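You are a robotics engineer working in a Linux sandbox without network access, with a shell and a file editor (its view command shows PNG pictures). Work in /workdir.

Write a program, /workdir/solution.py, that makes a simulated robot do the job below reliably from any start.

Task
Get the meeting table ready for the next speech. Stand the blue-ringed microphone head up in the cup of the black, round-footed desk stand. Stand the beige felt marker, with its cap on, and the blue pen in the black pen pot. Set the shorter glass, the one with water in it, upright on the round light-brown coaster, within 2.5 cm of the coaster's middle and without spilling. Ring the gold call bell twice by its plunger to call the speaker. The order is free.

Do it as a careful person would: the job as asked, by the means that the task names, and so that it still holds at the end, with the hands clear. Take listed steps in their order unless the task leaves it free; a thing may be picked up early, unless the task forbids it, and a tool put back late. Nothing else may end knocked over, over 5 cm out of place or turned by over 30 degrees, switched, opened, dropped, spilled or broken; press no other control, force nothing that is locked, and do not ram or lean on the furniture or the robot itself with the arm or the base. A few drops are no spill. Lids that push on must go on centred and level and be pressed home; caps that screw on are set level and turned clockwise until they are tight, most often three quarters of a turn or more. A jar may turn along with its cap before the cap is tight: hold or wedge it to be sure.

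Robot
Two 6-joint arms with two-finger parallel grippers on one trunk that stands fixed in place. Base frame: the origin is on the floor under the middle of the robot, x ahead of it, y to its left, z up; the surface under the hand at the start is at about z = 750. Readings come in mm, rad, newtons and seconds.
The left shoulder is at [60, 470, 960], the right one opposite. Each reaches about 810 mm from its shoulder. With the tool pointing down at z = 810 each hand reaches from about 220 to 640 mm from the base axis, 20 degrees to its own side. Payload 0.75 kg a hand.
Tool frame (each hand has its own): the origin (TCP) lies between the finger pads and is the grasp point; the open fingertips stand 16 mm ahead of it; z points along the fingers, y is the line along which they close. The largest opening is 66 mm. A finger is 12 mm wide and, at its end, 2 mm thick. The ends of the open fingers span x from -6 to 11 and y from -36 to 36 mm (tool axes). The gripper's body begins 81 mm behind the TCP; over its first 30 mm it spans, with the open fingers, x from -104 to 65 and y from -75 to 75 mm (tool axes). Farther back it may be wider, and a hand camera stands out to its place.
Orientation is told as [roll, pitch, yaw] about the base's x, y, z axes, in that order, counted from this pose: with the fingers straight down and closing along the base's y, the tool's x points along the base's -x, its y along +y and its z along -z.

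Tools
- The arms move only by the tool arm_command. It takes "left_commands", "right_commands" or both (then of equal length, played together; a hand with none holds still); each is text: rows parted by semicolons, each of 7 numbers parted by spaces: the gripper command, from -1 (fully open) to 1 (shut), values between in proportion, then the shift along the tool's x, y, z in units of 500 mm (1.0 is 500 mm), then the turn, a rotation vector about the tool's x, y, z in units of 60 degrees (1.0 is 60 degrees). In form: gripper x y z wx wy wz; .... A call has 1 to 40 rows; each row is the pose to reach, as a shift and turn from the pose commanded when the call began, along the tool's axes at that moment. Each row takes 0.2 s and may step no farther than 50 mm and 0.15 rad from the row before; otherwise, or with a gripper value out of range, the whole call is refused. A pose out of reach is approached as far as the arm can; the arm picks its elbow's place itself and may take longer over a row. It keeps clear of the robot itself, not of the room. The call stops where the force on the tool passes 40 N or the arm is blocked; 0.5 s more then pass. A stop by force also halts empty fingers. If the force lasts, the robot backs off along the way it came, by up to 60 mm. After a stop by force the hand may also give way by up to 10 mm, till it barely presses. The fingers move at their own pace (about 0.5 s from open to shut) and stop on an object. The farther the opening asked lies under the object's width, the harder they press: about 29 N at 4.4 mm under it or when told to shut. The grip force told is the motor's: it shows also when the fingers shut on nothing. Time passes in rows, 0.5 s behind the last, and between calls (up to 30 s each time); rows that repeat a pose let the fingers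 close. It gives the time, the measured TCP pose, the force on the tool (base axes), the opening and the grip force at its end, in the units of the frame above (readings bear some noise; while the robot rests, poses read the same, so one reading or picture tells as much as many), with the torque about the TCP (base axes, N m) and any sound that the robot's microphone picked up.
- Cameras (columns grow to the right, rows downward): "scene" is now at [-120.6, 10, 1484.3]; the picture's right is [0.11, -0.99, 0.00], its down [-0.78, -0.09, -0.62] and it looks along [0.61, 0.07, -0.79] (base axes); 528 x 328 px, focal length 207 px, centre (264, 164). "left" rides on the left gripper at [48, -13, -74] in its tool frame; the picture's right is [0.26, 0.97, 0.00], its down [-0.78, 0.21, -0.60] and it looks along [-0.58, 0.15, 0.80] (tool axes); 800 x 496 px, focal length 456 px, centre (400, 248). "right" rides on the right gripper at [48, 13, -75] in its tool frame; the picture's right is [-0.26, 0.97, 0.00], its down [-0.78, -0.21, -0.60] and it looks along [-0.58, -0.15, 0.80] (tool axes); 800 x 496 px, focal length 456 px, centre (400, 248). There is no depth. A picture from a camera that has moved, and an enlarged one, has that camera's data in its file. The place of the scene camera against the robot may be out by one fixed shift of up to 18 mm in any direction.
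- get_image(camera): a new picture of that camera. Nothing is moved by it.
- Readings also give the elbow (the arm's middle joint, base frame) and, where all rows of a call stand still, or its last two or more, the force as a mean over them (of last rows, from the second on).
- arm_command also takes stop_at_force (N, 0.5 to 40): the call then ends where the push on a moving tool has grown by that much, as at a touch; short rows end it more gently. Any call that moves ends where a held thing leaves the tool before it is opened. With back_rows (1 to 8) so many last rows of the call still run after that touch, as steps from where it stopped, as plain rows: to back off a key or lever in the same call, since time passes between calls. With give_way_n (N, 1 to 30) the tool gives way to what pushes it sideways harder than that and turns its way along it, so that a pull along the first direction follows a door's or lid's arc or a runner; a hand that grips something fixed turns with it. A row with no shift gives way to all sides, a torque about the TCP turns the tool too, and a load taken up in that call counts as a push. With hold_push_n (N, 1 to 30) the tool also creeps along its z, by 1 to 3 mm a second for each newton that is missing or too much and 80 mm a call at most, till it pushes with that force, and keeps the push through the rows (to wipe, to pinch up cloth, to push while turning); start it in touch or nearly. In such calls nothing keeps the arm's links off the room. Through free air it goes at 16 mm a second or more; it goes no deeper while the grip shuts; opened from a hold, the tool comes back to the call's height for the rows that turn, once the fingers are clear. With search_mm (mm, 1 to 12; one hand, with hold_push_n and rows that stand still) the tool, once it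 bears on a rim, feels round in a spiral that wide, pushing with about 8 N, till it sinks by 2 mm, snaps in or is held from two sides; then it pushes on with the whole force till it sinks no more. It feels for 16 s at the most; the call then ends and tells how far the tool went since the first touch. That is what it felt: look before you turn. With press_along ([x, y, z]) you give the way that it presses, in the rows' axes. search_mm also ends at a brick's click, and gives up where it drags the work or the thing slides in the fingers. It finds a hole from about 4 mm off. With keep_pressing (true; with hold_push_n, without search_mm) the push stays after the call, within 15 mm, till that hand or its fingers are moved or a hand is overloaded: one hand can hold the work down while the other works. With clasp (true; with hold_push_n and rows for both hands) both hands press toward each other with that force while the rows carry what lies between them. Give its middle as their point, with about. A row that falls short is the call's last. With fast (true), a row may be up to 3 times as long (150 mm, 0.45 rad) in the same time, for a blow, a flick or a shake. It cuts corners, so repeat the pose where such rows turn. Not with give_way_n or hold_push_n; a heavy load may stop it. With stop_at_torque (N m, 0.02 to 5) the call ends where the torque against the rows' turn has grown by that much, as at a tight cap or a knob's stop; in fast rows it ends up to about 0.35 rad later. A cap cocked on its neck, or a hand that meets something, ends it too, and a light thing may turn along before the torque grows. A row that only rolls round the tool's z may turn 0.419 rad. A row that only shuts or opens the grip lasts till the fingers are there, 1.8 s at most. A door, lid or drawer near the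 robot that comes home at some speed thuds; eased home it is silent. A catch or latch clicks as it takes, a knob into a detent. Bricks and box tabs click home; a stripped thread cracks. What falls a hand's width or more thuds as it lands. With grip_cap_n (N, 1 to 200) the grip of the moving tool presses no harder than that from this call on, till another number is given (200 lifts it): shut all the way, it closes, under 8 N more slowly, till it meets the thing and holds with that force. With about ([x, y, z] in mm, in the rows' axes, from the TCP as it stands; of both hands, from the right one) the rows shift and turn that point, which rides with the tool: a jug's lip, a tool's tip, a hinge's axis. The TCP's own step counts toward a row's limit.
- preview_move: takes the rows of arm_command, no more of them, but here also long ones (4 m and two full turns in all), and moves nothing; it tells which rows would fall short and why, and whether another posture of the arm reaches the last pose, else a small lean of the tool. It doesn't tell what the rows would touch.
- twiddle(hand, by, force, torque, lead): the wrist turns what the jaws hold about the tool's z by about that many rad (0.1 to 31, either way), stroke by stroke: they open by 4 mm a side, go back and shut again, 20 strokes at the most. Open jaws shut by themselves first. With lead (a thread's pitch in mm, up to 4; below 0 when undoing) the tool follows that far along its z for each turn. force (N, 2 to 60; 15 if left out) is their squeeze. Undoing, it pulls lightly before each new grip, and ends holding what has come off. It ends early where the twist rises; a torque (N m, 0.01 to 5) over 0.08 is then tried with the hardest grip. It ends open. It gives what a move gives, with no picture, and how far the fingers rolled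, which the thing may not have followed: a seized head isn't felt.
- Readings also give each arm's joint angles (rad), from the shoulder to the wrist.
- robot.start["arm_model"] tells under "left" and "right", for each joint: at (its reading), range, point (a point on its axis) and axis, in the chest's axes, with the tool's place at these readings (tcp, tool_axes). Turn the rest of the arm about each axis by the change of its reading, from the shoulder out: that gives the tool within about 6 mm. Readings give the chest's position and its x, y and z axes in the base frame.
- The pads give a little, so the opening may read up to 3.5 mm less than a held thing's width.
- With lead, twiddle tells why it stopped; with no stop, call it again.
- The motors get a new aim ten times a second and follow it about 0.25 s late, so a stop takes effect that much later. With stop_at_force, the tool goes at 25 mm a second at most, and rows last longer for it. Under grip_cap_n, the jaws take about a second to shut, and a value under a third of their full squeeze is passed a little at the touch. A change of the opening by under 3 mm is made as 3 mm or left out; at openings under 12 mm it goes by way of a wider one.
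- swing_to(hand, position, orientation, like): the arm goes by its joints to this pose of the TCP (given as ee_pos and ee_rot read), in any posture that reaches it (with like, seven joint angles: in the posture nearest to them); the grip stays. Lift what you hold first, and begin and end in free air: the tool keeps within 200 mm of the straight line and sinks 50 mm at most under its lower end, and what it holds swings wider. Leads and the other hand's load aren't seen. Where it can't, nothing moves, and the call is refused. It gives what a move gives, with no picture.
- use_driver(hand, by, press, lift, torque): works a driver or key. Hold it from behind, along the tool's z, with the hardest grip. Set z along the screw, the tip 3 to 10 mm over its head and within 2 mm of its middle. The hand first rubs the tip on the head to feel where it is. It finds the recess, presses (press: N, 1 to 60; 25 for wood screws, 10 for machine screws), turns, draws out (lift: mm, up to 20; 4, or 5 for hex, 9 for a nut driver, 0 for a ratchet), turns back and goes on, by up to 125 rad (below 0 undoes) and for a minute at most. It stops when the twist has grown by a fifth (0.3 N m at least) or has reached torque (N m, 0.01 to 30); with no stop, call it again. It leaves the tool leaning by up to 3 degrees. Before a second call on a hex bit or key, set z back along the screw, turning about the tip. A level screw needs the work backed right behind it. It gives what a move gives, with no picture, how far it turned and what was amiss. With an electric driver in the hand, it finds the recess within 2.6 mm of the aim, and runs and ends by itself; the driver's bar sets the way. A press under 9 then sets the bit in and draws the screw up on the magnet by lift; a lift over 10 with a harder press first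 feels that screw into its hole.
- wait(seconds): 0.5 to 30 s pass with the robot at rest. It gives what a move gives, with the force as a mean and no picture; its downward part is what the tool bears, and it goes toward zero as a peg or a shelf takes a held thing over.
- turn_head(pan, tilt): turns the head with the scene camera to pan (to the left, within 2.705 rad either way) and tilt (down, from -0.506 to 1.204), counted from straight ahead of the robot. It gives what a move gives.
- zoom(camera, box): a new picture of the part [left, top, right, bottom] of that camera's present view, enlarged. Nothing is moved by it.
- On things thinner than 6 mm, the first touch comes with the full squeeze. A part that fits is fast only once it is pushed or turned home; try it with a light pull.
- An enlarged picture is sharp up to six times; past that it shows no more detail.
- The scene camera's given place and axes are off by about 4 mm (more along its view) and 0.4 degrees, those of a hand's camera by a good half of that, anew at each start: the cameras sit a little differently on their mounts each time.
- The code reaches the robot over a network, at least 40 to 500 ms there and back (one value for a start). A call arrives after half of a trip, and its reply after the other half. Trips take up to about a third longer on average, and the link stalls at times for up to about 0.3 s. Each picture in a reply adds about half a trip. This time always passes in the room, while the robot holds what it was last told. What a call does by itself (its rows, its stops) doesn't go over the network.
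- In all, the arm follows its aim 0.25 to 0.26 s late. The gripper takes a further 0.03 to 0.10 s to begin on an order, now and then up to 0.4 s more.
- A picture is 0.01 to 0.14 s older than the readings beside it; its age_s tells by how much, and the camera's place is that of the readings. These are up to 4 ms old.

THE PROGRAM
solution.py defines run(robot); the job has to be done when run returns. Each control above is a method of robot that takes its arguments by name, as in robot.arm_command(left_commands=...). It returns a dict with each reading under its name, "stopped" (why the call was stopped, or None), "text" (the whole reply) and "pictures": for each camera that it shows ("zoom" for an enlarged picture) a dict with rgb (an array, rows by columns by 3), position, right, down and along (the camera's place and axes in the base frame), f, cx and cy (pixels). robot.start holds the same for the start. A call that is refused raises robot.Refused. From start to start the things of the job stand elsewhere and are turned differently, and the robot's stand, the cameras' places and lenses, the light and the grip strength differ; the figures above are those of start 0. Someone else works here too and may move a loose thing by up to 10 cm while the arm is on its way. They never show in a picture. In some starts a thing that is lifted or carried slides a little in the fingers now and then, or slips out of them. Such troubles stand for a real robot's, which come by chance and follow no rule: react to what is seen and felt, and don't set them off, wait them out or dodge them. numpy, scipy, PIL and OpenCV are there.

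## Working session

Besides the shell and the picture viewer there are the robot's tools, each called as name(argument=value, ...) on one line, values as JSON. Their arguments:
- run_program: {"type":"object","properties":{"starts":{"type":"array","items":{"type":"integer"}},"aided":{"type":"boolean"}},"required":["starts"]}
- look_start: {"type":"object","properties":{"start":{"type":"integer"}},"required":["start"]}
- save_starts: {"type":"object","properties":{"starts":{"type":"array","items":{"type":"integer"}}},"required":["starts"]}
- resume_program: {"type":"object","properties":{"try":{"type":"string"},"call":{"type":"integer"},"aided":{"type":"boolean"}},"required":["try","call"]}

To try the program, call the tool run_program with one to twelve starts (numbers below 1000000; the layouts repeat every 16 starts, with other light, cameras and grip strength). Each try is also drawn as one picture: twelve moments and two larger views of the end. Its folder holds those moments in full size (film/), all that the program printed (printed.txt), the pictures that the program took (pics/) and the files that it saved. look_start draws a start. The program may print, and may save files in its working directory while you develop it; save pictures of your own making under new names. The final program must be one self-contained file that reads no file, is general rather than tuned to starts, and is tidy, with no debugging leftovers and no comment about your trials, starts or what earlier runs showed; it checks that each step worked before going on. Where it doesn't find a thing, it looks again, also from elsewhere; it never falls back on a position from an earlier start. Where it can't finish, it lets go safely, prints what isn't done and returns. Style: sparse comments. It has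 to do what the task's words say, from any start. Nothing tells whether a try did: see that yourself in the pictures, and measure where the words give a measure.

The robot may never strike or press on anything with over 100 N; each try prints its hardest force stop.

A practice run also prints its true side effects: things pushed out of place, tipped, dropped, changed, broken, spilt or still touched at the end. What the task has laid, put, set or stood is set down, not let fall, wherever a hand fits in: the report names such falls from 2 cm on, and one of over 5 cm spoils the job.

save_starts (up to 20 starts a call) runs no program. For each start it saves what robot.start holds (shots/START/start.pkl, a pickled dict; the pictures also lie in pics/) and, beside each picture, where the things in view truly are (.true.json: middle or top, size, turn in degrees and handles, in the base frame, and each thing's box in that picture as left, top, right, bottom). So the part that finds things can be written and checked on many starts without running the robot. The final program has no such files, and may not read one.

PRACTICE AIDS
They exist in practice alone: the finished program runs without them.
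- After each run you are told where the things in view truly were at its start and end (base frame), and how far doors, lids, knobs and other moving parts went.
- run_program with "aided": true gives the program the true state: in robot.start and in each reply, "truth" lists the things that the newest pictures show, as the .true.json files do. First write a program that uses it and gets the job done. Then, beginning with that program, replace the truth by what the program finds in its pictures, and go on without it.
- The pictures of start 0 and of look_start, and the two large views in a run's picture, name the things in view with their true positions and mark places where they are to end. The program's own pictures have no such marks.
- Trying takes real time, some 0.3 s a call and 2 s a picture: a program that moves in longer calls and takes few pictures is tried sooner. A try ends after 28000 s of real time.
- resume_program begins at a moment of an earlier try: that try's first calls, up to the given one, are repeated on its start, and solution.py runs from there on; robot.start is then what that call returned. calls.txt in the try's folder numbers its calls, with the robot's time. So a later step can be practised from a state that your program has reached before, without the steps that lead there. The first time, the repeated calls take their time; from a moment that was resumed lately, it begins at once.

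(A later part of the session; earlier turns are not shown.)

View /workdir/tmp/m.png

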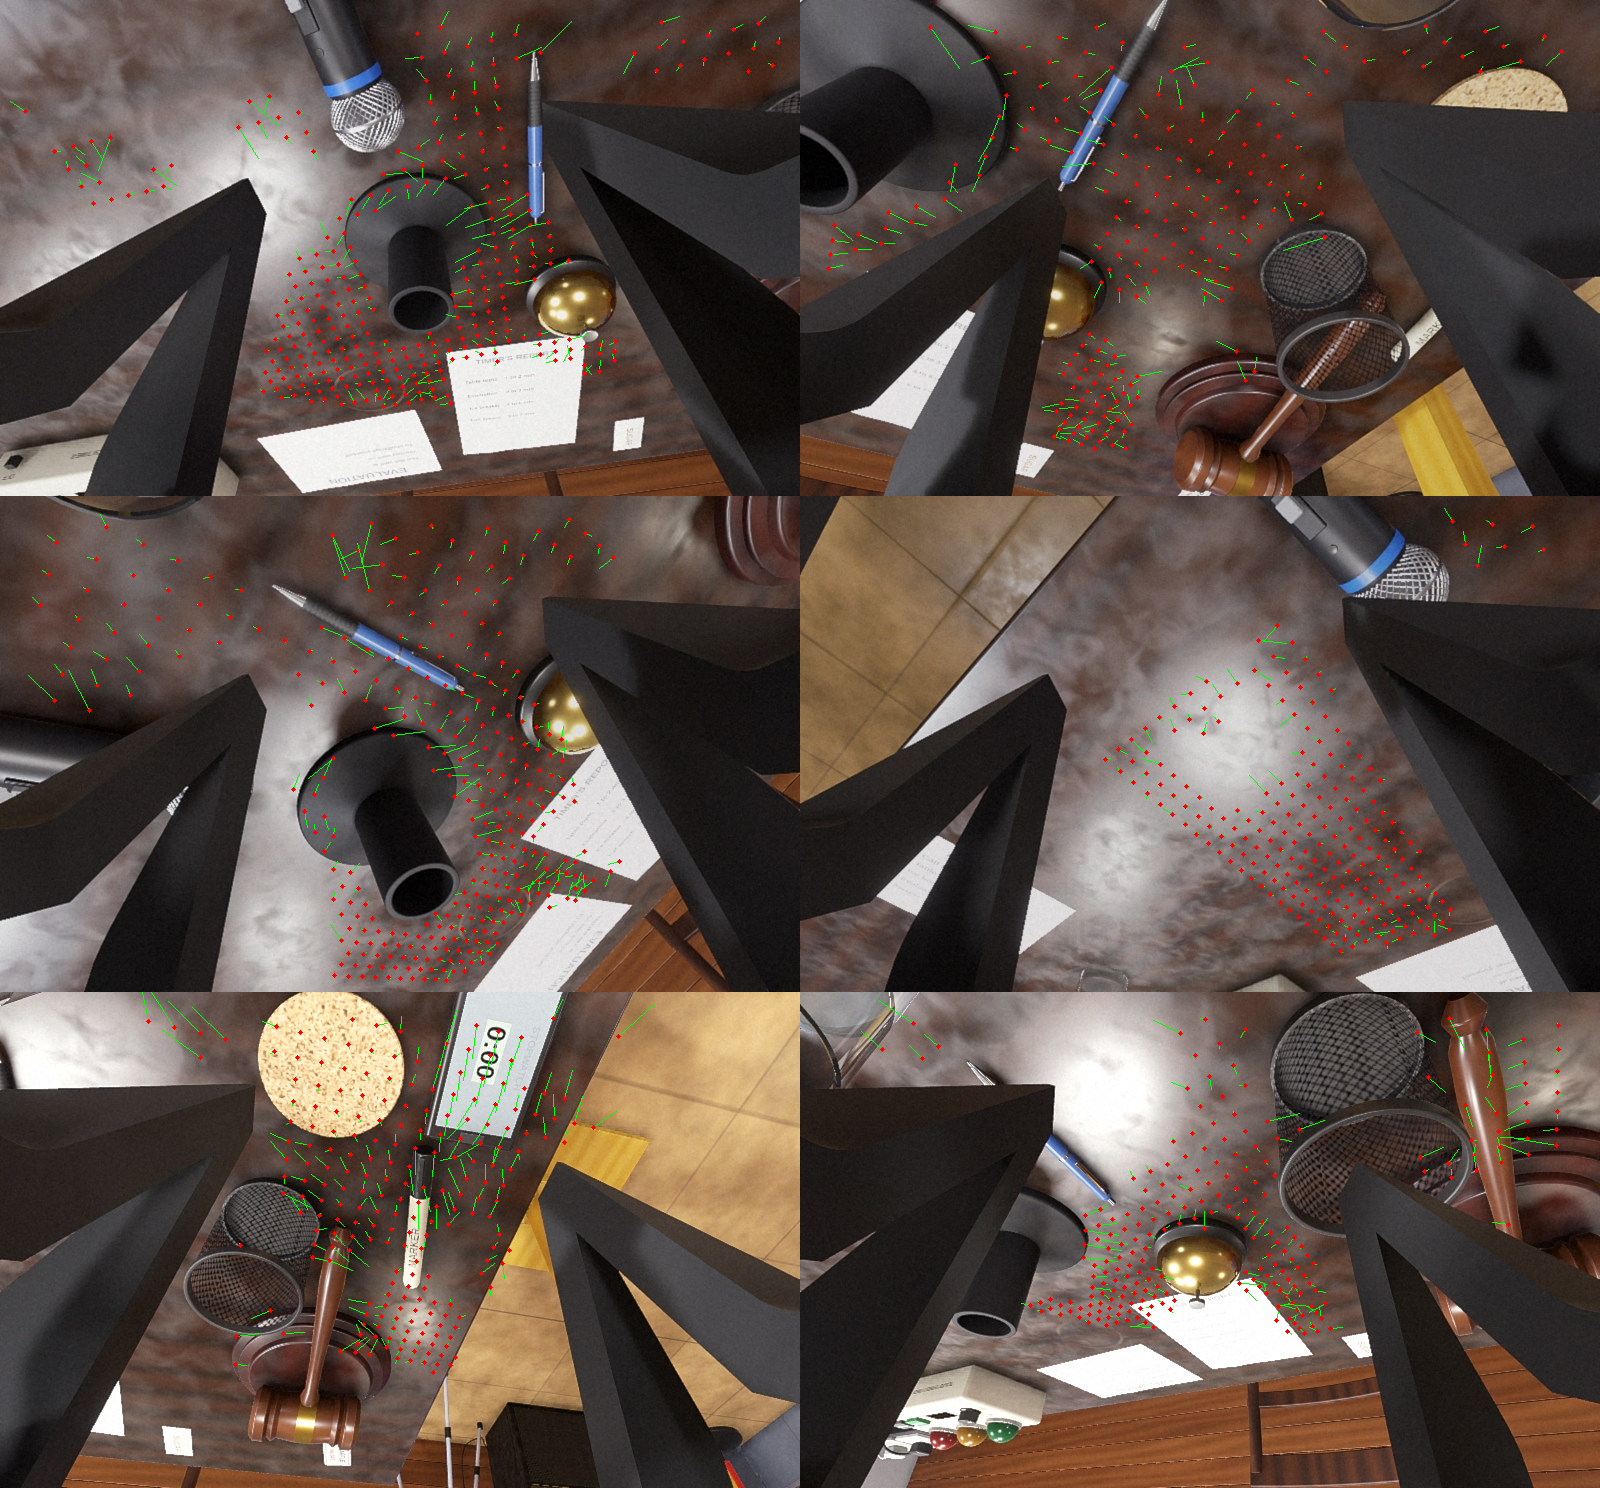

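```bash
cd /workdir; cat > tmp/kin.py <<'E'
import numpy as np
from scipy.spatial.transform import Rotation as Rot
R0=np.diag([-1.,1,-1])
def rot(v): return Rot.from_rotvec(v).as_matrix()
IDX=[0,1,3,4,5,6]
class Kin:
    def __init__(s,m,chest):
        s.at=np.array(m['at'])[IDX];s.pt=np.array(m['point'])[IDX]+chest;s.ax=np.array(m['axis'])[IDX]
        s.ax/=np.linalg.norm(s.ax,axis=1)[:,None]
        s.tcp=np.array(m['tcp'])+chest;s.R=Rot.from_matrix(np.array(m['tool_axes']).T).as_matrix()
    def fk(s,q,jac=False):
        R=np.eye(3);t=np.zeros(3);A=[];P=[]
        for i in range(6):
            A.append(R@s.ax[i]);P.append(R@s.pt[i]+t)
            r=rot(s.ax[i]*(q[i]-s.at[i])); t=t+R@(s.pt[i]-r@s.pt[i]);R=R@r
        p=R@s.tcp+t
        if jac:
            A=np.array(A);P=np.array(P)
            return p,R@s.R,np.vstack([np.cross(A,p-P).T,A.T])
        return p,R@s.R
    def ik(s,p,R,q):
        q=q.copy()
        for _ in range(30):
            a,B,J=s.fk(q,True)
            q+=np.linalg.lstsq(J,np.r_[p-a,Rot.from_matrix(R@B.T).as_rotvec()],rcond=None)[0]
        return q
E
cat > tmp/t.py <<'E'
import sys;sys.path.insert(0,'tmp')
from kin import *
import pickle
np.set_printoptions(suppress=True,precision=2,linewidth=200)
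start,LOG=pickle.load(open('runs/002_start0/log.pkl','rb'))
K={h:Kin(start['arm_model'][h],np.array([0,0,960.])) for h in('left','right')}
for h in K:
    print(h,K[h].fk(np.zeros(6),True))
prev={}
for l in LOG:
    if l[0]!='cal':continue
    h=l[1];r=l[3];q=np.array(r[h+'_joint angles'])[IDX]
    p,R=K[h].fk(q);qc=K[h].ik(*l[4][h],q)
    print(h,'fkerr',p-r[h+'_ee_pos'],'dq',np.degrees(q-prev.get(h,q)).round(0),'lag',np.degrees(q-qc))
    prev[h]=q
print(LOG[-1][2]['taken'])
E
python3 tmp/t.py
```

```text
left (array([ 119.51,  469.95, 1759.7 ]), array([[ 1.,  0., -0.],
       [-0.,  1.,  0.],
       [ 0., -0.,  1.]]), array([[ -0.05, 799.7 , 499.73,  -0.09, 199.71,  -0.06],
       [-59.51,  -0.01,  -0.01,   0.02,  -0.01,   0.09],
       [ -0.  , -59.51,   0.04,   0.  ,   0.03,   0.  ],
       [  0.  ,   0.  ,   0.  ,  -0.  ,   0.  ,  -0.  ],
       [  0.  ,   1.  ,   1.  ,   0.  ,   1.  ,  -0.  ],
       [ -1.  ,   0.  ,  -0.  ,  -1.  ,   0.  ,  -1.  ]]))
right (array([ 119.54, -470.04, 1759.77]), array([[ 1., -0., -0.],
       [ 0.,  1.,  0.],
       [ 0., -0.,  1.]]), array([[  0.04, 799.77, 499.75,   0.04, 199.71,   0.04],
       [ 59.54,   0.06,   0.04,  -0.03,   0.01,  -0.03],
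       [ -0.  , -59.54,  -0.03,  -0.  ,   0.04,  -0.  ],
       [  0.  ,  -0.  ,  -0.  ,   0.  ,  -0.  ,   0.  ],
       [  0.  ,   1.  ,   1.  ,  -0.  ,   1.  ,   0.  ],
       [  1.  ,   0.  ,   0.  ,   1.  ,  -0.  ,   1.  ]]))
right fkerr [-0.24 -0.11 -0.1 ] dq [0. 0. 0. 0. 0. 0.] lag [-0.25 -0.83  0.51  0.08  0.2  -0.49]
right fkerr [-0.1  -0.08  0.21] dq [ -2.   6.  -0.  -0.  -7. -32.] lag [ 0.16 -0.69 -0.18 -0.01  0.51  0.41]
right fkerr [-0.45  0.28  0.05] dq [ 2. -5.  0.  0.  6. 32.] lag [-0.02  1.06  0.45  0.08 -0.54 -0.21]
right fkerr [-0.55  0.45 -0.59] dq [ 0.  0.  6.  0. -8.  0.] lag [-0.02 -0.95 -0.06  0.08 -0.09 -0.2 ]
right fkerr [0.04 0.36 0.31] dq [  5.  22. -34.  -0.  13. -40.] lag [-0.01 -0.38  0.01 -0.12  0.13  0.34]
right fkerr [-0.1   0.05  0.27] dq [  0. -12.  25.  -0. -31.  -0.] lag [-0.01  1.51 -0.49 -0.02  0.52 -0.12]
right fkerr [-0.18 -0.41 -0.74] dq [ 0. -0.  0.  0. -0. 90.] lag [ 0.01  1.46 -0.12 -0.08  0.18 -0.4 ]
right fkerr [ 0.01 -0.18 -0.57] dq [ 0. -0.  0. -0. -0. 80.] lag [-0.    1.38 -0.17 -0.14  0.14  0.01]
right fkerr [-0.21 -0.03 -0.19] dq [   0.   -0.    0.   -0.   -0. -169.] lag [ 0.1   1.16 -0.04 -0.3  -0.05  0.56]
right fkerr [0.06 0.37 0.35] dq [  0.  -0.   0.   0.   0. -90.] lag [ 0.09  1.07 -0.09 -0.12  0.19  0.39]
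right fkerr [-0.15 -0.09 -0.23] dq [ -7.   8. -11.   2.  -7.  86.] lag [ 0.05 -0.42  0.34  0.34  0.14 -0.46]
right fkerr [0.01 0.1  0.35] dq [ -7. -13.  35. -12. -46.  14.] lag [   1.48    2.4    -5.67  165.41   -7.86 -165.71]
right fkerr [-0.07  0.28  0.  ] dq [ -0.   5.  12.  11. -48. -11.] lag [ 1.37 -2.61 -2.8  -0.8  10.03  0.47]
right fkerr [-0.13  0.33 -0.15] dq [ 0.  0.  0.  1. -1. 89.] lag [ 1.45 -2.23 -2.69  0.1   9.52 -0.48]
right fkerr [0.04 0.06 0.15] dq [ 4. -8.  5.  7. 14. 76.] lag [ 1.2  -0.32 -4.1   1.05 10.21 -1.42]
right fkerr [-0.47 -0.09 -0.24] dq [ 10. -11.  -5.   0.  47.  -3.] lag [ 0.51  1.97 -5.32  7.44  9.88 -7.79]
right fkerr [ 0.11 -0.08  0.24] dq [ -12.   -2.  -14.   -8.   64. -100.] lag [ 1.23  3.34 -7.75  0.13  9.06 -0.01]
right fkerr [-0.07  0.09  0.36] dq [-21.  -9. -11.  -1.  21. -52.] lag [  3.77   7.45 -10.32  -1.33   8.7    2.04]
left fkerr [-0.53 -0.24 -0.18] dq [0. 0. 0. 0. 0. 0.] lag [-0.03 -0.71  0.37  0.08 -0.18 -0.09]
left fkerr [-0.2   0.23 -0.42] dq [ -6.  11.  -7.  -0.  -3. -36.] lag [ 0.21 -0.83  0.75 -0.01  0.12  0.35]
left fkerr [-0.32 -0.18 -0.3 ] dq [-4. 10. -7.  0. -3. 25.] lag [ 0.12 -0.76  0.81  0.08 -0.17 -0.51]
left fkerr [ 0.02  0.3  -0.28] dq [  9.  -6.   6.  -2. -18. -34.] lag [-0.11  1.7  -0.27 -0.17  0.47  0.47]
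left fkerr [-0.35  0.07 -0.5 ] dq [  0.  -0.   0.   0.  -0. -90.] lag [-0.01  1.59 -0.15 -0.05  0.11 -0.04]
left fkerr [ 0.05 -0.43  0.07] dq [  0.  -0.   0.  -0.  -0. -80.] lag [-0.01  1.49 -0.13 -0.15  0.06  0.45]
left fkerr [ 0.4  -0.1   0.26] dq [  1. -10.  26. -11. -40. 180.] lag [-0.19  1.52 -0.31  0.3   0.01 -0.29]
left fkerr [-0.18  0.19  0.19] dq [ -1.   8. -25.  11.  40.  79.] lag [ 0.06 -0.68  0.49 -0.16 -0.26 -0.3 ]
left fkerr [-0.21 -0.22  0.48] dq [  -6.   -8.   37. -162.  -44.   79.] lag [  4.56  -0.39  -2.63  29.1   -9.39 -15.13]
```

```bash
cd /workdir; mkdir -p dev; cat > dev/explore2.py <<'E'
import numpy as np, pickle, os, time
from scipy.spatial.transform import Rotation as Rot
np.set_printoptions(suppress=True,precision=2,linewidth=200)
R0=np.diag([-1.,1,-1]); IDX=[0,1,3,4,5,6]
def Rz(a): return Rot.from_euler('z',a).as_matrix()
def Ry(a): return Rot.from_euler('y',a).as_matrix()
SG={'left':-1,'right':1}
def fk(h,q):
    s=SG[h];A=Rz(s*q[0]);B=A@Ry(q[1]+q[2]);R=B@Rz(s*q[3])@Ry(q[4])@Rz(s*q[5])
    W=np.array([60,-s*470,960])+A@Ry(q[1])@[59.5,0,300]+B@[0,0,300]
    return W+R[:,2]*199.7,R
def ik(h,p,R,flip=1):
    s=SG[h];w=p-199.7*R[:,2]-[60,-s*470,960];a=np.arctan2(w[1],w[0]);d=np.linalg.norm(w);L=np.hypot(59.5,300);o=np.arctan2(59.5,300)
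    if d>595: return None
    e=np.arccos((d*d-L*L-9e4)/(600*L));q2=np.arctan2(np.hypot(*w[:2]),w[2])-np.arctan2(300*np.sin(e),L+300*np.cos(e))-o;q3=e+o
    M=(Rz(a)@Ry(q2+q3)).T@R
    q=np.array([s*a,q2,q3,s*np.arctan2(flip*M[1,2],flip*M[0,2]),flip*np.arccos(M[2,2]),s*np.arctan2(flip*M[2,1],-flip*M[2,0])])
    if abs(q[3])>2.0 or abs(q[5])>3.0 or not -1.8<q[4]<2.15 or q[2]>3.0: return None
    return q
BODY=np.array([[x,y,z] for x in(-104,65) for y in(-75,75) for z in(-81,-140)]+[[0,36,16],[0,-36,16]])
LOG=[]
def run(robot):
    rng=np.random.default_rng(int(robot.start['left_ee_pos'][2]*10))
    def rd(r): return {k:v for k,v in r.items() if k not in('pictures','text')}
    def swing(h,q):
        p,R=fk(h,q)
        r=robot.swing_to(hand=h,position=p.tolist(),orientation=Rot.from_matrix(R@R0).as_euler('xyz').tolist(),like=np.insert(q,2,0).tolist())
        qm=np.array(r[h+'_joint angles'])[IDX]
        print(h,r['time_s'],r['stopped'],'q',np.degrees(q).round(0),'lag',np.degrees(qm-q))
        return r
    def ori(yaw,tilt,roll=0): return Rz(np.radians(yaw))@Ry(-np.radians(tilt))@R0@Rz(np.radians(roll))
    park={'right':ik('right',np.array([330,-470,1080.]),ori(0,0)),'left':ik('left',np.array([280,400,1080.]),ori(0,0))}
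    for h in park: swing(h,park[h])
    r=robot.turn_head(pan=-0.08,tilt=0.86)
    r=robot.get_image(camera='scene');LOG.append(('scene','scene',r,None,None))
    c=r['pictures']['scene'];Rm=np.array([c['right'],c['down'],c['along']])
    P=np.array([[x,y,750] for x in(215,800) for y in(-430,290)]);q=(P-c['position'])@Rm.T;uv=q[:,:2]/q[:,2:]*c['f']+[c['cx'],c['cy']]
    lo,hi=uv.min(0),uv.max(0);z=min(6,1250/c['f']);sz=np.array([528,328])/z
    n=np.ceil((hi-lo)/sz).astype(int)
    print('tiles',n,z,lo,hi)
    for u in np.linspace(lo[0],hi[0]-sz[0],n[0]):
        for v in np.linspace(lo[1],hi[1]-sz[1],n[1]):
            r=robot.zoom(camera='scene',box=[u,v,u+sz[0],v+sz[1]]);LOG.append(('zoom','zoom',r,None,None))
    for h in ('right','left'):
        k=0;qp=park[h]
        while k<14:
            p=rng.uniform([330,-330,900],[600,60,1000]) if h=='right' else rng.uniform([330,-120,900],[560,210,1000])
            az=np.degrees(np.arctan2(p[1]+470*SG[h],p[0]-60))
            R=ori(az+rng.uniform(-40,40),rng.uniform(-10,85) if k%3==0 else rng.uniform(-10,50),rng.uniform(-180,180))
            q=ik(h,p,R,1)
            if q is None: q=ik(h,p,R,-1)
            if q is None: continue
            ok=True
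            for s in np.linspace(0,1,20):
                a,B=fk(h,qp+(q-qp)*s)
                if (a+BODY@B.T)[:,2].min()<895: ok=False
            cam=p+R@[48,13*SG[h],-75];al=R@[-.58,-.15*SG[h],.8]
            if not ok or al[2]>-.65: continue
            t=cam+al*(750-cam[2])/al[2]
            if not(360<t[0]<680 and -400<t[1]<130): continue
            try: r=swing(h,q)
            except robot.Refused as e: print('refused',e);k+=1;continue
            qp=q;k+=1
            r=robot.wait(seconds=0.5)
            i=robot.get_image(camera=h);LOG.append(('cal',h,i,rd(r),q))
        swing(h,park[h])
    pickle.dump((robot.start,LOG),open('log.pkl','wb'))
E
cp dev/explore2.py solution.py
```

```text
(no output)
```

run_program(starts=[1,2,3,6], aided=true)

```text
start 1: the program ran to its end; ended at 112 s after 99 calls; force stops 0; side effects: none; picture: runs/003_start1/film.png
truly, at the start (base frame, mm): blue-ringed microphone middle [349.0, -246.0, 770.0], turned 91.0 degrees; cup of the desk stand top [550.0, -230.0, 770.0], turned 0.0 degrees; felt marker middle [511.0, 193.0, 758.0], turned -79.0 degrees; pen pot top [530.0, 70.0, 754.0], turned 0.0 degrees; pen middle [528.0, -53.0, 755.0], turned 122.0 degrees; water glass middle [355.0, -117.0, 810.0], turned -134.0 degrees; coaster middle [338.0, 5.0, 753.0], turned 81.0 degrees; bell plunger middle [650.0, -100.0, 809.0], slid to -0.0 (shut 0.0, open 6.0); mobile phone middle [355.0, 208.0, 755.0], turned 3.0 degrees; blue microphone switch middle [347.0, -257.0, 789.0], slid to -0.0 (shut 0.0, open 10.0); phone stopwatch key middle [416.0, 211.0, 761.0], slid to -0.0 (shut 0.0, open 1.0); marker cap middle [454.0, 183.0, 760.0], turned -79.0 degrees; pen pot middle [530.0, 70.0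, 799.0], turned 0.0 degrees; blue microphone's battery cap middle [240.0, -260.0, 764.0], turned 91.0 degrees; microphone desk stand middle [550.0, -230.0, 797.0], turned 0.0 degrees; wooden gavel middle [646.0, 130.0, 786.0], turned 0.0 degrees
truly, at the end (base frame, mm): blue-ringed microphone middle [349.0, -246.0, 770.0], turned 91.0 degrees; cup of the desk stand top [550.0, -230.0, 770.0], turned 0.0 degrees; felt marker middle [511.0, 193.0, 758.0], turned -79.0 degrees; pen middle [528.0, -53.0, 755.0], turned 122.0 degrees; water glass middle [355.0, -117.0, 810.0], turned -134.0 degrees; coaster middle [338.0, 5.0, 753.0], turned 81.0 degrees; blue microphone switch middle [347.0, -257.0, 789.0], slid to -0.0 (shut 0.0, open 10.0); mobile phone middle [355.0, 208.0, 755.0], turned 3.0 degrees; blue microphone's battery cap middle [240.0, -260.0, 764.0], turned 91.0 degrees; marker cap middle [454.0, 183.0, 760.0], turned -79.0 degrees; agenda middle [420.0, -750.0, 750.0], its own corners [[322.0, -833.0, 751.0], [531.0, -815.0, 750.0], [518.0, -667.0, 750.0], [309.0, -685.0, 750.0]], 100% lying open; microphone desk stand middle [550.0, -230.0, 797.0], turned 0.0 degrees
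truly, parts that move: bell plunger slides from 0 (shut) to 6 (open) mm: -0 at the start, -0 to -0 on the way, -0 at the end; blue microphone switch slides from 0 (shut) to 10 (open) mm: -0 at the start, -0 to -0 on the way, -0 at the end; phone stopwatch key slides from 0 (shut) to 1 (open) mm: -0 at the start, -0 to -0 on the way, -0 at the end
] lag [-0.02  0.49  0.61 -0.07 -0.1  -0.18]
right 21.9 None q [20. 44. 49. -1. 92. 22.] lag [ 0.09  0.56  0.16 -0.12  0.31  0.22]
right 25.6 None q [  31.   29.   62.   -1.   87. -121.] lag [-0.21  2.69  0.   -0.06  0.23  0.29]
right 29.6 None q [33. 20. 80. -0. 82. 45.] lag [-0.19  2.5  -0.05 -0.1   0.22 -0.42]
right 32.2 None q [ 45.  11. 100.  -4.  52. 101.] lag [-0.18  2.23 -0.12  0.15  0.27 -0.43]
right 37.4 None q [  48.   13.   93.  -12.   40. -153.] lag [-0.02  0.53  0.94  0.01  0.06  0.28]
right 43.3 None q [ 16.  32.  63.  12.  69. 167.] lag [ 0.19  0.3   0.61 -0.39  0.01 -0.24]
right 46.3 None q [49.  8. 99. -6. 46. 84.] lag [-0.22  2.13  0.07  0.29  0.14  0.18]
right 49.2 None q [31. 47. 43. 23. 65. 76.] lag [ 0.24  0.18  0.92 -0.76 -0.23  0.36]
right 52.2 None q [ 51.  15.  94.  -9.  39. 159.] lag [-0.15  2.4  -0.06  0.3   0.34 -0.38]
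right 58.0 None q [  34.   38.   55.   -6.   75. -153.] lag [ 0.17  0.49  0.53 -0.    0.1   0.32]
right 61.6 None q [ 25.  39.  58.   1.  80. -21.] lag [ 0.13  0.4   0.01 -0.01  0.   -0.2 ]
right 64.6 None q [  0. -17. 104.   0.  93.   0.] lag [ 0.17  1.59 -0.15  0.11 -0.22 -0.11]
left 67.1 None q [ 71.  41.  50. -36.  62. 158.] lag [-0.19 -0.04  1.61  0.44 -0.26 -0.13]
left 72.0 None q [ 41.  32.  63.  -0.  88. -78.] lag [ 0.2   2.57  0.03 -0.35 -0.43  0.42]
left 75.8 None q [49. 20. 87. 35. 50. 69.] lag [-0.18  2.61 -0.41 -0.42  0.8  -0.14]
left 77.9 None q [37. 12. 96. 34. 53. 51.] lag [ 0.24  2.37 -0.26  0.02 -0.16  0.18]
left 81.7 None q [ 30.  36.  56.  -2.  74. -99.] lag [ 0.16  0.27  0.83  0.18 -0.09  0.13]
left 85.8 None q [53. 21. 78. -0. 63. 72.] lag [-0.1   2.52 -0.11 -0.08  0.24 -0.39]
left 88.7 None q [37. 15. 88.  2. 68. -7.] lag [ 0.22  2.29  0.06 -0.13 -0.39  0.49]
left 92.5 None q [  42.   26.   74.   -8.   60. -162.] lag [-0.2   0.23  0.89  0.21 -0.06  0.07]
left 95.5 None q [ 31.  42.  48.  -0.  90. -79.] lag [ 0.15  0.55  0.5  -0.25  0.11 -0.36]
left 98.4 None q [ 47.  21.  91. -57.  38. -51.] lag [-0.03  2.73 -0.29  0.57  0.58 -0.45]
left 101.2 None q [ 39.  17.  91. -13.  55. -51.] lag [ 0.23  2.41 -0.08 -0.57 -0.05  0.1 ]
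left 104.1 None q [ 54.  46.  38.   1.  88. -43.] lag [-0.11  0.32  0.99 -0.24 -0.18 -0.24]
left 106.8 None q [  39.   28.   75.   -6.   54. -110.] lag [ 0.08  2.76 -0.08  0.02  0.31  0.4 ]
left 109.2 None q [ 64.  39.  54. -18.  62. -71.] lag [-0.18  0.18  1.02  0.44 -0.15 -0.2 ]
left 112.3 None q [ 18. -24. 110.  -0.  94.  18.] lag [ 0.34  1.33 -0.23 -0.17 -0.22 -0.17]

start 2: the program ran to its end; ended at 104 s after 99 calls; force stops 0; side effects: none; picture: runs/003_start2/film.png
truly, at the start (base frame, mm): blue-ringed microphone middle [349.0, -246.0, 770.0], turned 91.0 degrees; cup of the desk stand top [550.0, -230.0, 770.0], turned 0.0 degrees; felt marker middle [511.0, 193.0, 758.0], turned -79.0 degrees; pen middle [555.0, -66.0, 755.0], turned -89.0 degrees; water glass middle [351.0, -24.0, 810.0], turned 23.0 degrees; coaster middle [321.0, 105.0, 753.0], turned -178.0 degrees; bell plunger middle [650.0, -100.0, 809.0], slid to -0.0 (shut 0.0, open 6.0); blue microphone switch middle [347.0, -257.0, 789.0], slid to -0.0 (shut 0.0, open 10.0); pen pot middle [440.0, 78.0, 799.0], turned -97.0 degrees; blue microphone's battery cap middle [240.0, -260.0, 764.0], turned 91.0 degrees; microphone desk stand middle [550.0, -230.0, 797.0], turned 0.0 degrees; mobile phone middle [355.0, 208.0, 755.0], turned 3.0 degrees; phone stopwatch key middle [416.0, 211.0, 761.0], slid to -0.0 (shut 0.0, open 1.0); marker cap middle [454.0, 183.0, 760.0], turned -79.0 degrees; call bell middle [650.0, -100.0, 773.0], turned 0.0 degrees
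truly, at the end (base frame, mm): blue-ringed microphone middle [349.0, -246.0, 770.0], turned 91.0 degrees; cup of the desk stand top [550.0, -230.0, 770.0], turned 0.0 degrees; felt marker middle [511.0, 193.0, 758.0], turned -79.0 degrees; pen pot top [440.0, 78.0, 754.0], turned -97.0 degrees; pen middle [555.0, -66.0, 755.0], turned -89.0 degrees; water glass middle [351.0, -24.0, 810.0], turned 23.0 degrees; coaster middle [321.0, 105.0, 753.0], turned -178.0 degrees; blue microphone switch middle [347.0, -257.0, 789.0], slid to -0.0 (shut 0.0, open 10.0); mobile phone middle [355.0, 208.0, 755.0], turned 3.0 degrees; blue microphone's battery cap middle [240.0, -260.0, 764.0], turned 91.0 degrees; marker cap middle [454.0, 183.0, 760.0], turned -79.0 degrees; agenda middle [420.0, -750.0, 750.0], its own corners [[322.0, -833.0, 751.0], [531.0, -815.0, 750.0], [518.0, -667.0, 750.0], [309.0, -685.0, 750.0]], 100% lying open; microphone desk stand middle [550.0, -230.0, 797.0], turned 0.0 degrees
truly, parts that move: bell plunger slides from 0 (shut) to 6 (open) mm: -0 at the start, -0 to -0 on the way, -0 at the end; blue microphone switch slides from 0 (shut) to 10 (open) mm: -0 at the start, -0 to -0 on the way, -0 at the end; phone stopwatch key slides from 0 (shut) to 1 (open) mm: -0 at the start, -0 to -0 on the way, -0 at the end
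ag [ 0.03  0.21  0.89  0.36 -0.23 -0.48]
right 16.8 None q [ 42.  11. 106.   6.  42.  67.] lag [-0.16  2.32 -0.1  -0.07  0.18  0.22]
right 19.6 None q [ 34.  34.  63.  23.  57. 110.] lag [ 0.21  0.1   1.42 -0.43 -0.57 -0.28]
right 22.5 None q [ 24.   5. 107.  14.  28. 152.] lag [ 0.27  2.27 -0.18 -0.23  0.23 -0.06]
right 25.4 None q [12. 17. 99. 55. 30. 79.] lag [ 0.14  0.24  0.95  0.12 -0.1  -0.21]
right 28.5 None q [42. 13. 94. -0. 73. 61.] lag [-0.24  2.14  0.77  0.34 -0.68 -0.01]
right 31.1 None q [30. 21. 76.  0. 82. 13.] lag [ 0.14  0.17  0.88 -0.01 -0.07  0.04]
right 34.2 None q [ 46.  37.  58.   7.  74. 100.] lag [-0.07  0.36  0.68 -0.28  0.35 -0.34]
right 36.5 None q [ 61.  35.  59.  -7.  75. 110.] lag [-0.32  3.08 -0.48  0.72  0.21 -0.45]
right 39.4 None q [ 57.  14.  98. -13.  57.  96.] lag [ 0.07  2.26 -0.18  0.38  0.05  0.09]
right 42.2 None q [ 36.  37.  58.  -8.  55. 123.] lag [ 0.18  0.21  1.25 -0.32  0.03 -0.22]
right 46.5 None q [ 24.   0. 111.   3.  65. -54.] lag [ 0.22  2.   -0.15 -0.32 -0.16  0.4 ]
right 49.1 None q [  0. -17. 104.   0.  93.   0.] lag [ 0.11  1.48  0.83  0.17 -0.33 -0.52]
left 52.0 None q [  35.   50.   35.    1.   96. -144.] lag [-0.17  0.82  0.18 -0.08  0.34  0.36]
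left 58.0 None q [ 61.  22.  90. -14.  31. 166.] lag [-0.3   2.36 -0.12  0.61  0.3  -0.8 ]
left 60.7 None q [ 39.  45.  48.   1.  61. 134.] lag [ 0.06  0.3   1.18 -0.21 -0.34  0.55]
left 63.5 None q [51. 49. 42.  0. 88. 76.] lag [-0.2   0.16  1.37  0.1  -0.6   0.18]
left 66.6 None q [ 44.  34.  64.   3.  70. -12.] lag [ 0.18  2.65 -0.15 -0.21  0.36  0.38]
left 70.7 None q [ 52.  45.  47.   0.  69. 153.] lag [-0.18  0.48  0.86  0.22  0.15 -0.51]
left 73.2 None q [ 59.  44.  49. -26.  62. 146.] lag [-0.16  1.32  0.12  0.74  0.17 -0.07]
left 79.2 None q [  42.   42.   48.   23.   53. -170.] lag [ 0.18  2.61  0.58 -0.14 -0.11  0.11]
left 84.1 None q [52. 16. 86. 13. 55. 63.] lag [-0.3   2.23 -0.12  0.2   0.14 -0.44]
left 86.6 None q [32. 37. 60. 21. 59. 85.] lag [ 0.04  0.38  0.97 -0.    0.01 -0.42]
left 91.1 None q [  59.   26.   72.  -22.   51. -108.] lag [-0.18  2.54 -0.05  0.09  0.27  0.17]
left 93.6 None q [  34.   26.   89.   -2.   22. -135.] lag [ 0.32  2.57 -0.19 -1.04  0.53  1.14]
left 96.6 None q [ 43.   8. 112. -34.  32. -55.] lag [-0.26  2.01 -0.26  0.56 -0.06 -0.92]
left 100.2 None q [ 52.  16. 100.  20.  27.  74.] lag [-0.08  0.3   0.83 -0.54  0.32  0.39]
left 103.5 None q [ 18. -24. 110.  -0.  94.  18.] lag [ 0.17  1.21 -0.11  0.17 -0.45  0.05]

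start 3: the program ran to its end; ended at 144 s after 99 calls; force stops 0; side effects: none; picture: runs/003_start3/film.png
truly, at the start (base frame, mm): blue-ringed microphone middle [349.0, -296.0, 770.0], turned 91.0 degrees; cup of the desk stand top [550.0, -280.0, 770.0], turned 0.0 degrees; felt marker middle [511.0, 143.0, 758.0], turned -79.0 degrees; pen pot top [530.0, 20.0, 754.0], turned 0.0 degrees; pen middle [546.0, -143.0, 755.0], turned 128.0 degrees; water glass middle [332.0, -81.0, 810.0], turned 88.0 degrees; coaster middle [391.0, 33.0, 753.0], turned -113.0 degrees; bell plunger middle [650.0, -150.0, 809.0], slid to -0.0 (shut 0.0, open 6.0); mobile phone middle [355.0, 158.0, 755.0], turned 3.0 degrees; phone stopwatch key middle [416.0, 161.0, 761.0], slid to -0.0 (shut 0.0, open 1.0); marker cap middle [454.0, 133.0, 760.0], turned -79.0 degrees; pen pot middle [530.0, 20.0, 799.0], turned 0.0 degrees; blue microphone's battery cap middle [240.0, -310.0, 764.0], turned 91.0 degrees; microphone desk stand middle [550.0, -280.0, 797.0], turned 0.0 degrees; wooden gavel middle [646.0, 80.0, 786.0], turned 0.0 degrees; call bell middle [650.0, -150.0, 773.0], turned 0.0 degrees
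truly, at the end (base frame, mm): blue-ringed microphone middle [349.0, -296.0, 770.0], turned 91.0 degrees; cup of the desk stand top [550.0, -280.0, 770.0], turned 0.0 degrees; felt marker middle [511.0, 143.0, 758.0], turned -79.0 degrees; pen pot top [530.0, 20.0, 754.0], turned 0.0 degrees; pen middle [546.0, -143.0, 755.0], turned 128.0 degrees; water glass middle [332.0, -81.0, 810.0], turned 88.0 degrees; coaster middle [391.0, 33.0, 753.0], turned -113.0 degrees; blue microphone switch middle [347.0, -307.0, 789.0], slid to -0.0 (shut 0.0, open 10.0); blue microphone's battery cap middle [240.0, -310.0, 764.0], turned 91.0 degrees; mobile phone middle [355.0, 158.0, 755.0], turned 3.0 degrees; phone stopwatch key middle [416.0, 161.0, 761.0], slid to -0.0 (shut 0.0, open 1.0); microphone desk stand middle [550.0, -280.0, 797.0], turned 0.0 degrees; marker cap middle [454.0, 133.0, 760.0], turned -79.0 degrees
truly, parts that move: bell plunger slides from 0 (shut) to 6 (open) mm: -0 at the start, -0 to -0 on the way, -0 at the end; phone stopwatch key slides from 0 (shut) to 1 (open) mm: -0 at the start, -0 to -0 on the way, -0 at the end; blue microphone switch slides from 0 (shut) to 10 (open) mm: -0 at the start, -0 to -0 on the way, -0 at the end
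2  0.45  0.36 -0.51]
right 25.6 None q [ 42.  11.  99. -27.  42. 163.] lag [-0.2   2.12  0.09  0.19 -0.18 -0.21]
right 29.2 None q [46. 10. 99.  8. 54. 98.] lag [-0.2   2.06  0.53 -0.15  0.07  0.09]
right 33.7 None q [ 33.   6. 104.  -5.  60. -26.] lag [ 0.03  2.02 -0.05  0.3  -0.2   0.16]
right 37.2 None q [38. 35. 67.  7. 63. 35.] lag [-0.21  0.32  0.66 -0.02  0.2  -0.62]
right 40.9 None q [ 33.  24.  83.  -4.  43. 111.] lag [ 0.14  2.61 -0.09  0.31  0.22 -0.26]
right 44.0 None q [43. 32. 69. 11. 65. 77.] lag [-0.02  0.33  0.77 -0.61 -0.37  0.66]
right 48.5 None q [ 35.   1. 127. -80.  27. -46.] lag [ 0.14  1.83 -0.1   0.22  0.36  0.39]
right 53.5 None q [ 24.  27.  78.  22.  54. 138.] lag [ 0.23  0.12  1.13 -0.15 -0.63 -0.42]
right 59.2 None q [ 37.  38.  57.   2.  81. -88.] lag [-0.16  0.34  0.76  0.1  -0.2   0.02]
right 64.7 None q [ 36.  15. 102.  15.  25. 138.] lag [ 0.05  2.25  0.12  0.08  0.21 -0.34]
right 67.8 None q [ 38.  14. 103.  -3.  22. 113.] lag [-0.05  2.37 -0.15 -0.04  0.56  0.77]
right 71.8 None q [  0. -17. 104.   0.  93.   0.] lag [ 0.29  1.48 -0.03 -0.11 -0.1   0.52]
left 75.0 None q [ 33.  34.  84. 109.  34.  54.] lag [-0.26  0.33  0.71 -0.71  0.49  0.08]
left 79.8 None q [  36.   16.   82.    1.   68. -104.] lag [-0.2   2.36  0.68  0.22 -0.48  0.22]
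left 85.9 None q [ 35.  33.  59.   5.  58. 162.] lag [ 0.04  0.29  0.83  0.13  0.15 -0.65]
left 92.4 None q [  69.   46.   55.  -52.   46. -129.] lag [-0.08  0.51  0.52  0.52  0.3  -0.16]
left 98.5 None q [ 55.  31.  63.   6.  72. 134.] lag [ 0.13  2.77  0.39 -0.03 -0.16 -0.23]
left 103.9 None q [ 54.   1. 123. -55.  25. -87.] lag [0.07 1.96 0.07 0.2  0.16 0.36]
left 107.7 None q [ 35.  19.  84.  -2.  68. -36.] lag [ 0.07  0.07  0.96 -0.12 -0.36 -0.32]
left 112.2 None q [ 44.  16.  97.  47.  29. 105.] lag [-0.16  2.35  0.33 -0.04 -0.06 -0.52]
left 116.6 None q [ 32.  41.  50.   0.  86. -22.] lag [0.09 0.45 0.44 0.2  0.05 0.35]
left 121.5 None q [ 56.  27.  81. -14.  33. 152.] lag [-0.17  2.83  0.04  0.29  0.24 -0.52]
left 127.7 None q [  49.   38.   64.  -28.   34. -119.] lag [ 0.19  0.3   0.86 -0.21 -0.1   0.35]
left 131.5 None q [ 50.  42.  47.   1.  88. -24.] lag [-0.09  0.38  0.75 -0.3  -0.45 -0.15]
left 135.4 None q [  54.   12.   94.  -33.   53. -114.] lag [-0.1   2.53 -0.2   0.47  0.43  0.22]
left 138.7 None q [  45.    9.  107.   -8.   26. -161.] lag [ 0.36  2.26 -0.1  -0.93  0.4   0.95]
left 143.8 None q [ 18. -24. 110.  -0.  94.  18.] lag [ 0.17  1.33  0.    0.   -0.33 -0.46]

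start 6: the program ran to its end; ended at 134 s after 99 calls; force stops 0; side effects: none; picture: runs/003_start6/film.png
truly, at the start (base frame, mm): blue-ringed microphone middle [399.0, -296.0, 770.0], turned 91.0 degrees; cup of the desk stand top [600.0, -280.0, 770.0], turned 0.0 degrees; felt marker middle [561.0, 143.0, 758.0], turned -79.0 degrees; pen pot top [580.0, 20.0, 754.0], turned 0.0 degrees; pen middle [595.0, -70.0, 755.0], turned -180.0 degrees; water glass middle [355.0, -100.0, 810.0], turned -2.0 degrees; coaster middle [439.0, 20.0, 753.0], turned -105.0 degrees; bell plunger middle [700.0, -150.0, 809.0], slid to -0.0 (shut 0.0, open 6.0); blue microphone switch middle [397.0, -307.0, 789.0], slid to -0.0 (shut 0.0, open 10.0); mobile phone middle [405.0, 158.0, 755.0], turned 3.0 degrees; phone stopwatch key middle [466.0, 161.0, 761.0], slid to -0.0 (shut 0.0, open 1.0); marker cap middle [504.0, 133.0, 760.0], turned -79.0 degrees; pen pot middle [580.0, 20.0, 799.0], turned 0.0 degrees; blue microphone's battery cap middle [290.0, -310.0, 764.0], turned 91.0 degrees; microphone desk stand middle [600.0, -280.0, 797.0], turned 0.0 degrees; call bell middle [700.0, -150.0, 773.0], turned 0.0 degrees
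truly, at the end (base frame, mm): blue-ringed microphone middle [399.0, -296.0, 770.0], turned 91.0 degrees; cup of the desk stand top [600.0, -280.0, 770.0], turned 0.0 degrees; felt marker middle [561.0, 143.0, 758.0], turned -79.0 degrees; pen pot top [580.0, 20.0, 754.0], turned 0.0 degrees; pen middle [595.0, -70.0, 755.0], turned -180.0 degrees; water glass middle [355.0, -100.0, 810.0], turned -2.0 degrees; coaster middle [439.0, 20.0, 753.0], turned -105.0 degrees; bell plunger middle [700.0, -150.0, 809.0], slid to -0.0 (shut 0.0, open 6.0); blue microphone switch middle [397.0, -307.0, 789.0], slid to -0.0 (shut 0.0, open 10.0); blue microphone's battery cap middle [290.0, -310.0, 764.0], turned 91.0 degrees; mobile phone middle [405.0, 158.0, 755.0], turned 3.0 degrees; phone stopwatch key middle [466.0, 161.0, 761.0], slid to -0.0 (shut 0.0, open 1.0); microphone desk stand middle [600.0, -280.0, 797.0], turned 0.0 degrees
truly, parts that move: bell plunger slides from 0 (shut) to 6 (open) mm: -0 at the start, -0 to -0 on the way, -0 at the end; blue microphone switch slides from 0 (shut) to 10 (open) mm: -0 at the start, -0 to -0 on the way, -0 at the end; phone stopwatch key slides from 0 (shut) to 1 (open) mm: -0 at the start, -0 to -0 on the way, -0 at the end
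.02  0.28]
right 24.6 None q [  39.   32.   67.    2.   68. -147.] lag [-0.07  2.66  0.02 -0.42  0.17  0.54]
right 28.1 None q [  59.   10.  102.  -40.   42. -149.] lag [-0.12  2.24 -0.22  0.55  0.62  0.05]
right 33.3 None q [25. 36. 62.  1. 79. 49.] lag [ 0.09  0.55  0.51 -0.03 -0.01 -0.38]
right 37.6 None q [ 43.  26.  76.   1.  83. -67.] lag [-0.17  2.52 -0.02 -0.09 -0.35  0.31]
right 41.2 None q [  21.    6.   98.    2.   58. -134.] lag [ 0.35  2.08 -0.13 -0.34  0.35  0.53]
right 45.0 None q [  47.   -6.  128.  -55.   34. -151.] lag [-0.29  1.75 -0.22  0.51  0.37  0.28]
right 49.1 None q [ 44. -20. 146. -98.  23. -36.] lag [ 0.23  1.34  0.09 -0.31  0.41  0.53]
right 53.5 None q [  29.   12.   93.  -15.   59. -161.] lag [ 0.12  0.24  0.75 -0.08 -0.17  0.34]
right 56.7 None q [  27.   18.  102.  -26.   28. -127.] lag [ 0.08  0.25 -0.16  0.51  0.62 -0.69]
right 60.1 None q [  52.    9.  113.  -31.   28. -167.] lag [-0.3   2.05  0.11  0.08 -0.04  0.49]
right 65.3 None q [56. 41. 41.  4. 91. 35.] lag [-0.15  0.29  0.85 -0.12 -0.26 -0.39]
right 69.3 None q [  0. -17. 104.   0.  93.   0.] lag [ 0.17  1.65 -0.38  0.17 -0.05 -0.11]
left 71.2 None q [47. 18. 83. 11. 52. 92.] lag [-0.23  0.12  0.77 -0.14  0.66 -0.56]
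left 76.0 None q [ 67.  36.  62. -25.  56. -62.] lag [-0.12  0.3   0.87  0.33 -0.21  0.03]
left 79.3 None q [ 34.  27.  78. -12.  52. -72.] lag [ 0.14  2.8  -0.2  -0.03  0.33 -0.05]
left 83.6 None q [54. 47. 36. -6. 81. 63.] lag [-0.28  0.29  0.92  0.21 -0.41 -0.42]
left 87.5 None q [ 34.  42.  45.   1.  86. -36.] lag [ 0.18  2.86  0.26 -0.18 -0.06  0.19]
left 92.6 None q [ 53.  40.  56.  -6.  69. 158.] lag [-0.15  2.93 -0.15  0.09  0.43 -0.47]
left 96.7 None q [41. 33. 59. 10. 74. 51.] lag [ 0.14  2.74  0.15 -0.11 -0.26  0.14]
left 101.7 None q [  34.   35.   68.   -3.   58. -117.] lag [ 0.21  1.21  0.13 -0.09  0.21  0.62]
left 107.1 None q [35. 20. 86. 31. 44. 94.] lag [-0.05  2.49  0.09 -0.32  0.03 -0.16]
left 110.7 None q [ 44.  39.  54.  11.  63. 171.] lag [-0.19  0.24  0.89  0.05 -0.2  -0.17]
left 114.5 None q [ 36.  10. 107.  48.  42.  82.] lag [ 0.14  2.36 -0.16 -0.44  0.42  0.47]
left 119.6 None q [  33.   36.   65.   -7.   68. -111.] lag [ 0.11  0.29  0.87  0.   -0.19  0.44]
left 125.0 None q [49. 49. 40.  1. 70. 96.] lag [-0.28  0.26  1.06  0.07 -0.13 -0.45]
left 130.0 None q [ 49.  14. 110. -50.  36. -89.] lag [ 0.04  2.19 -0.06  0.27  0.14  0.13]
left 134.1 None q [ 18. -24. 110.  -0.  94.  18.] lag [ 0.23  1.56  0.   -0.29 -0.11 -0.58]
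```

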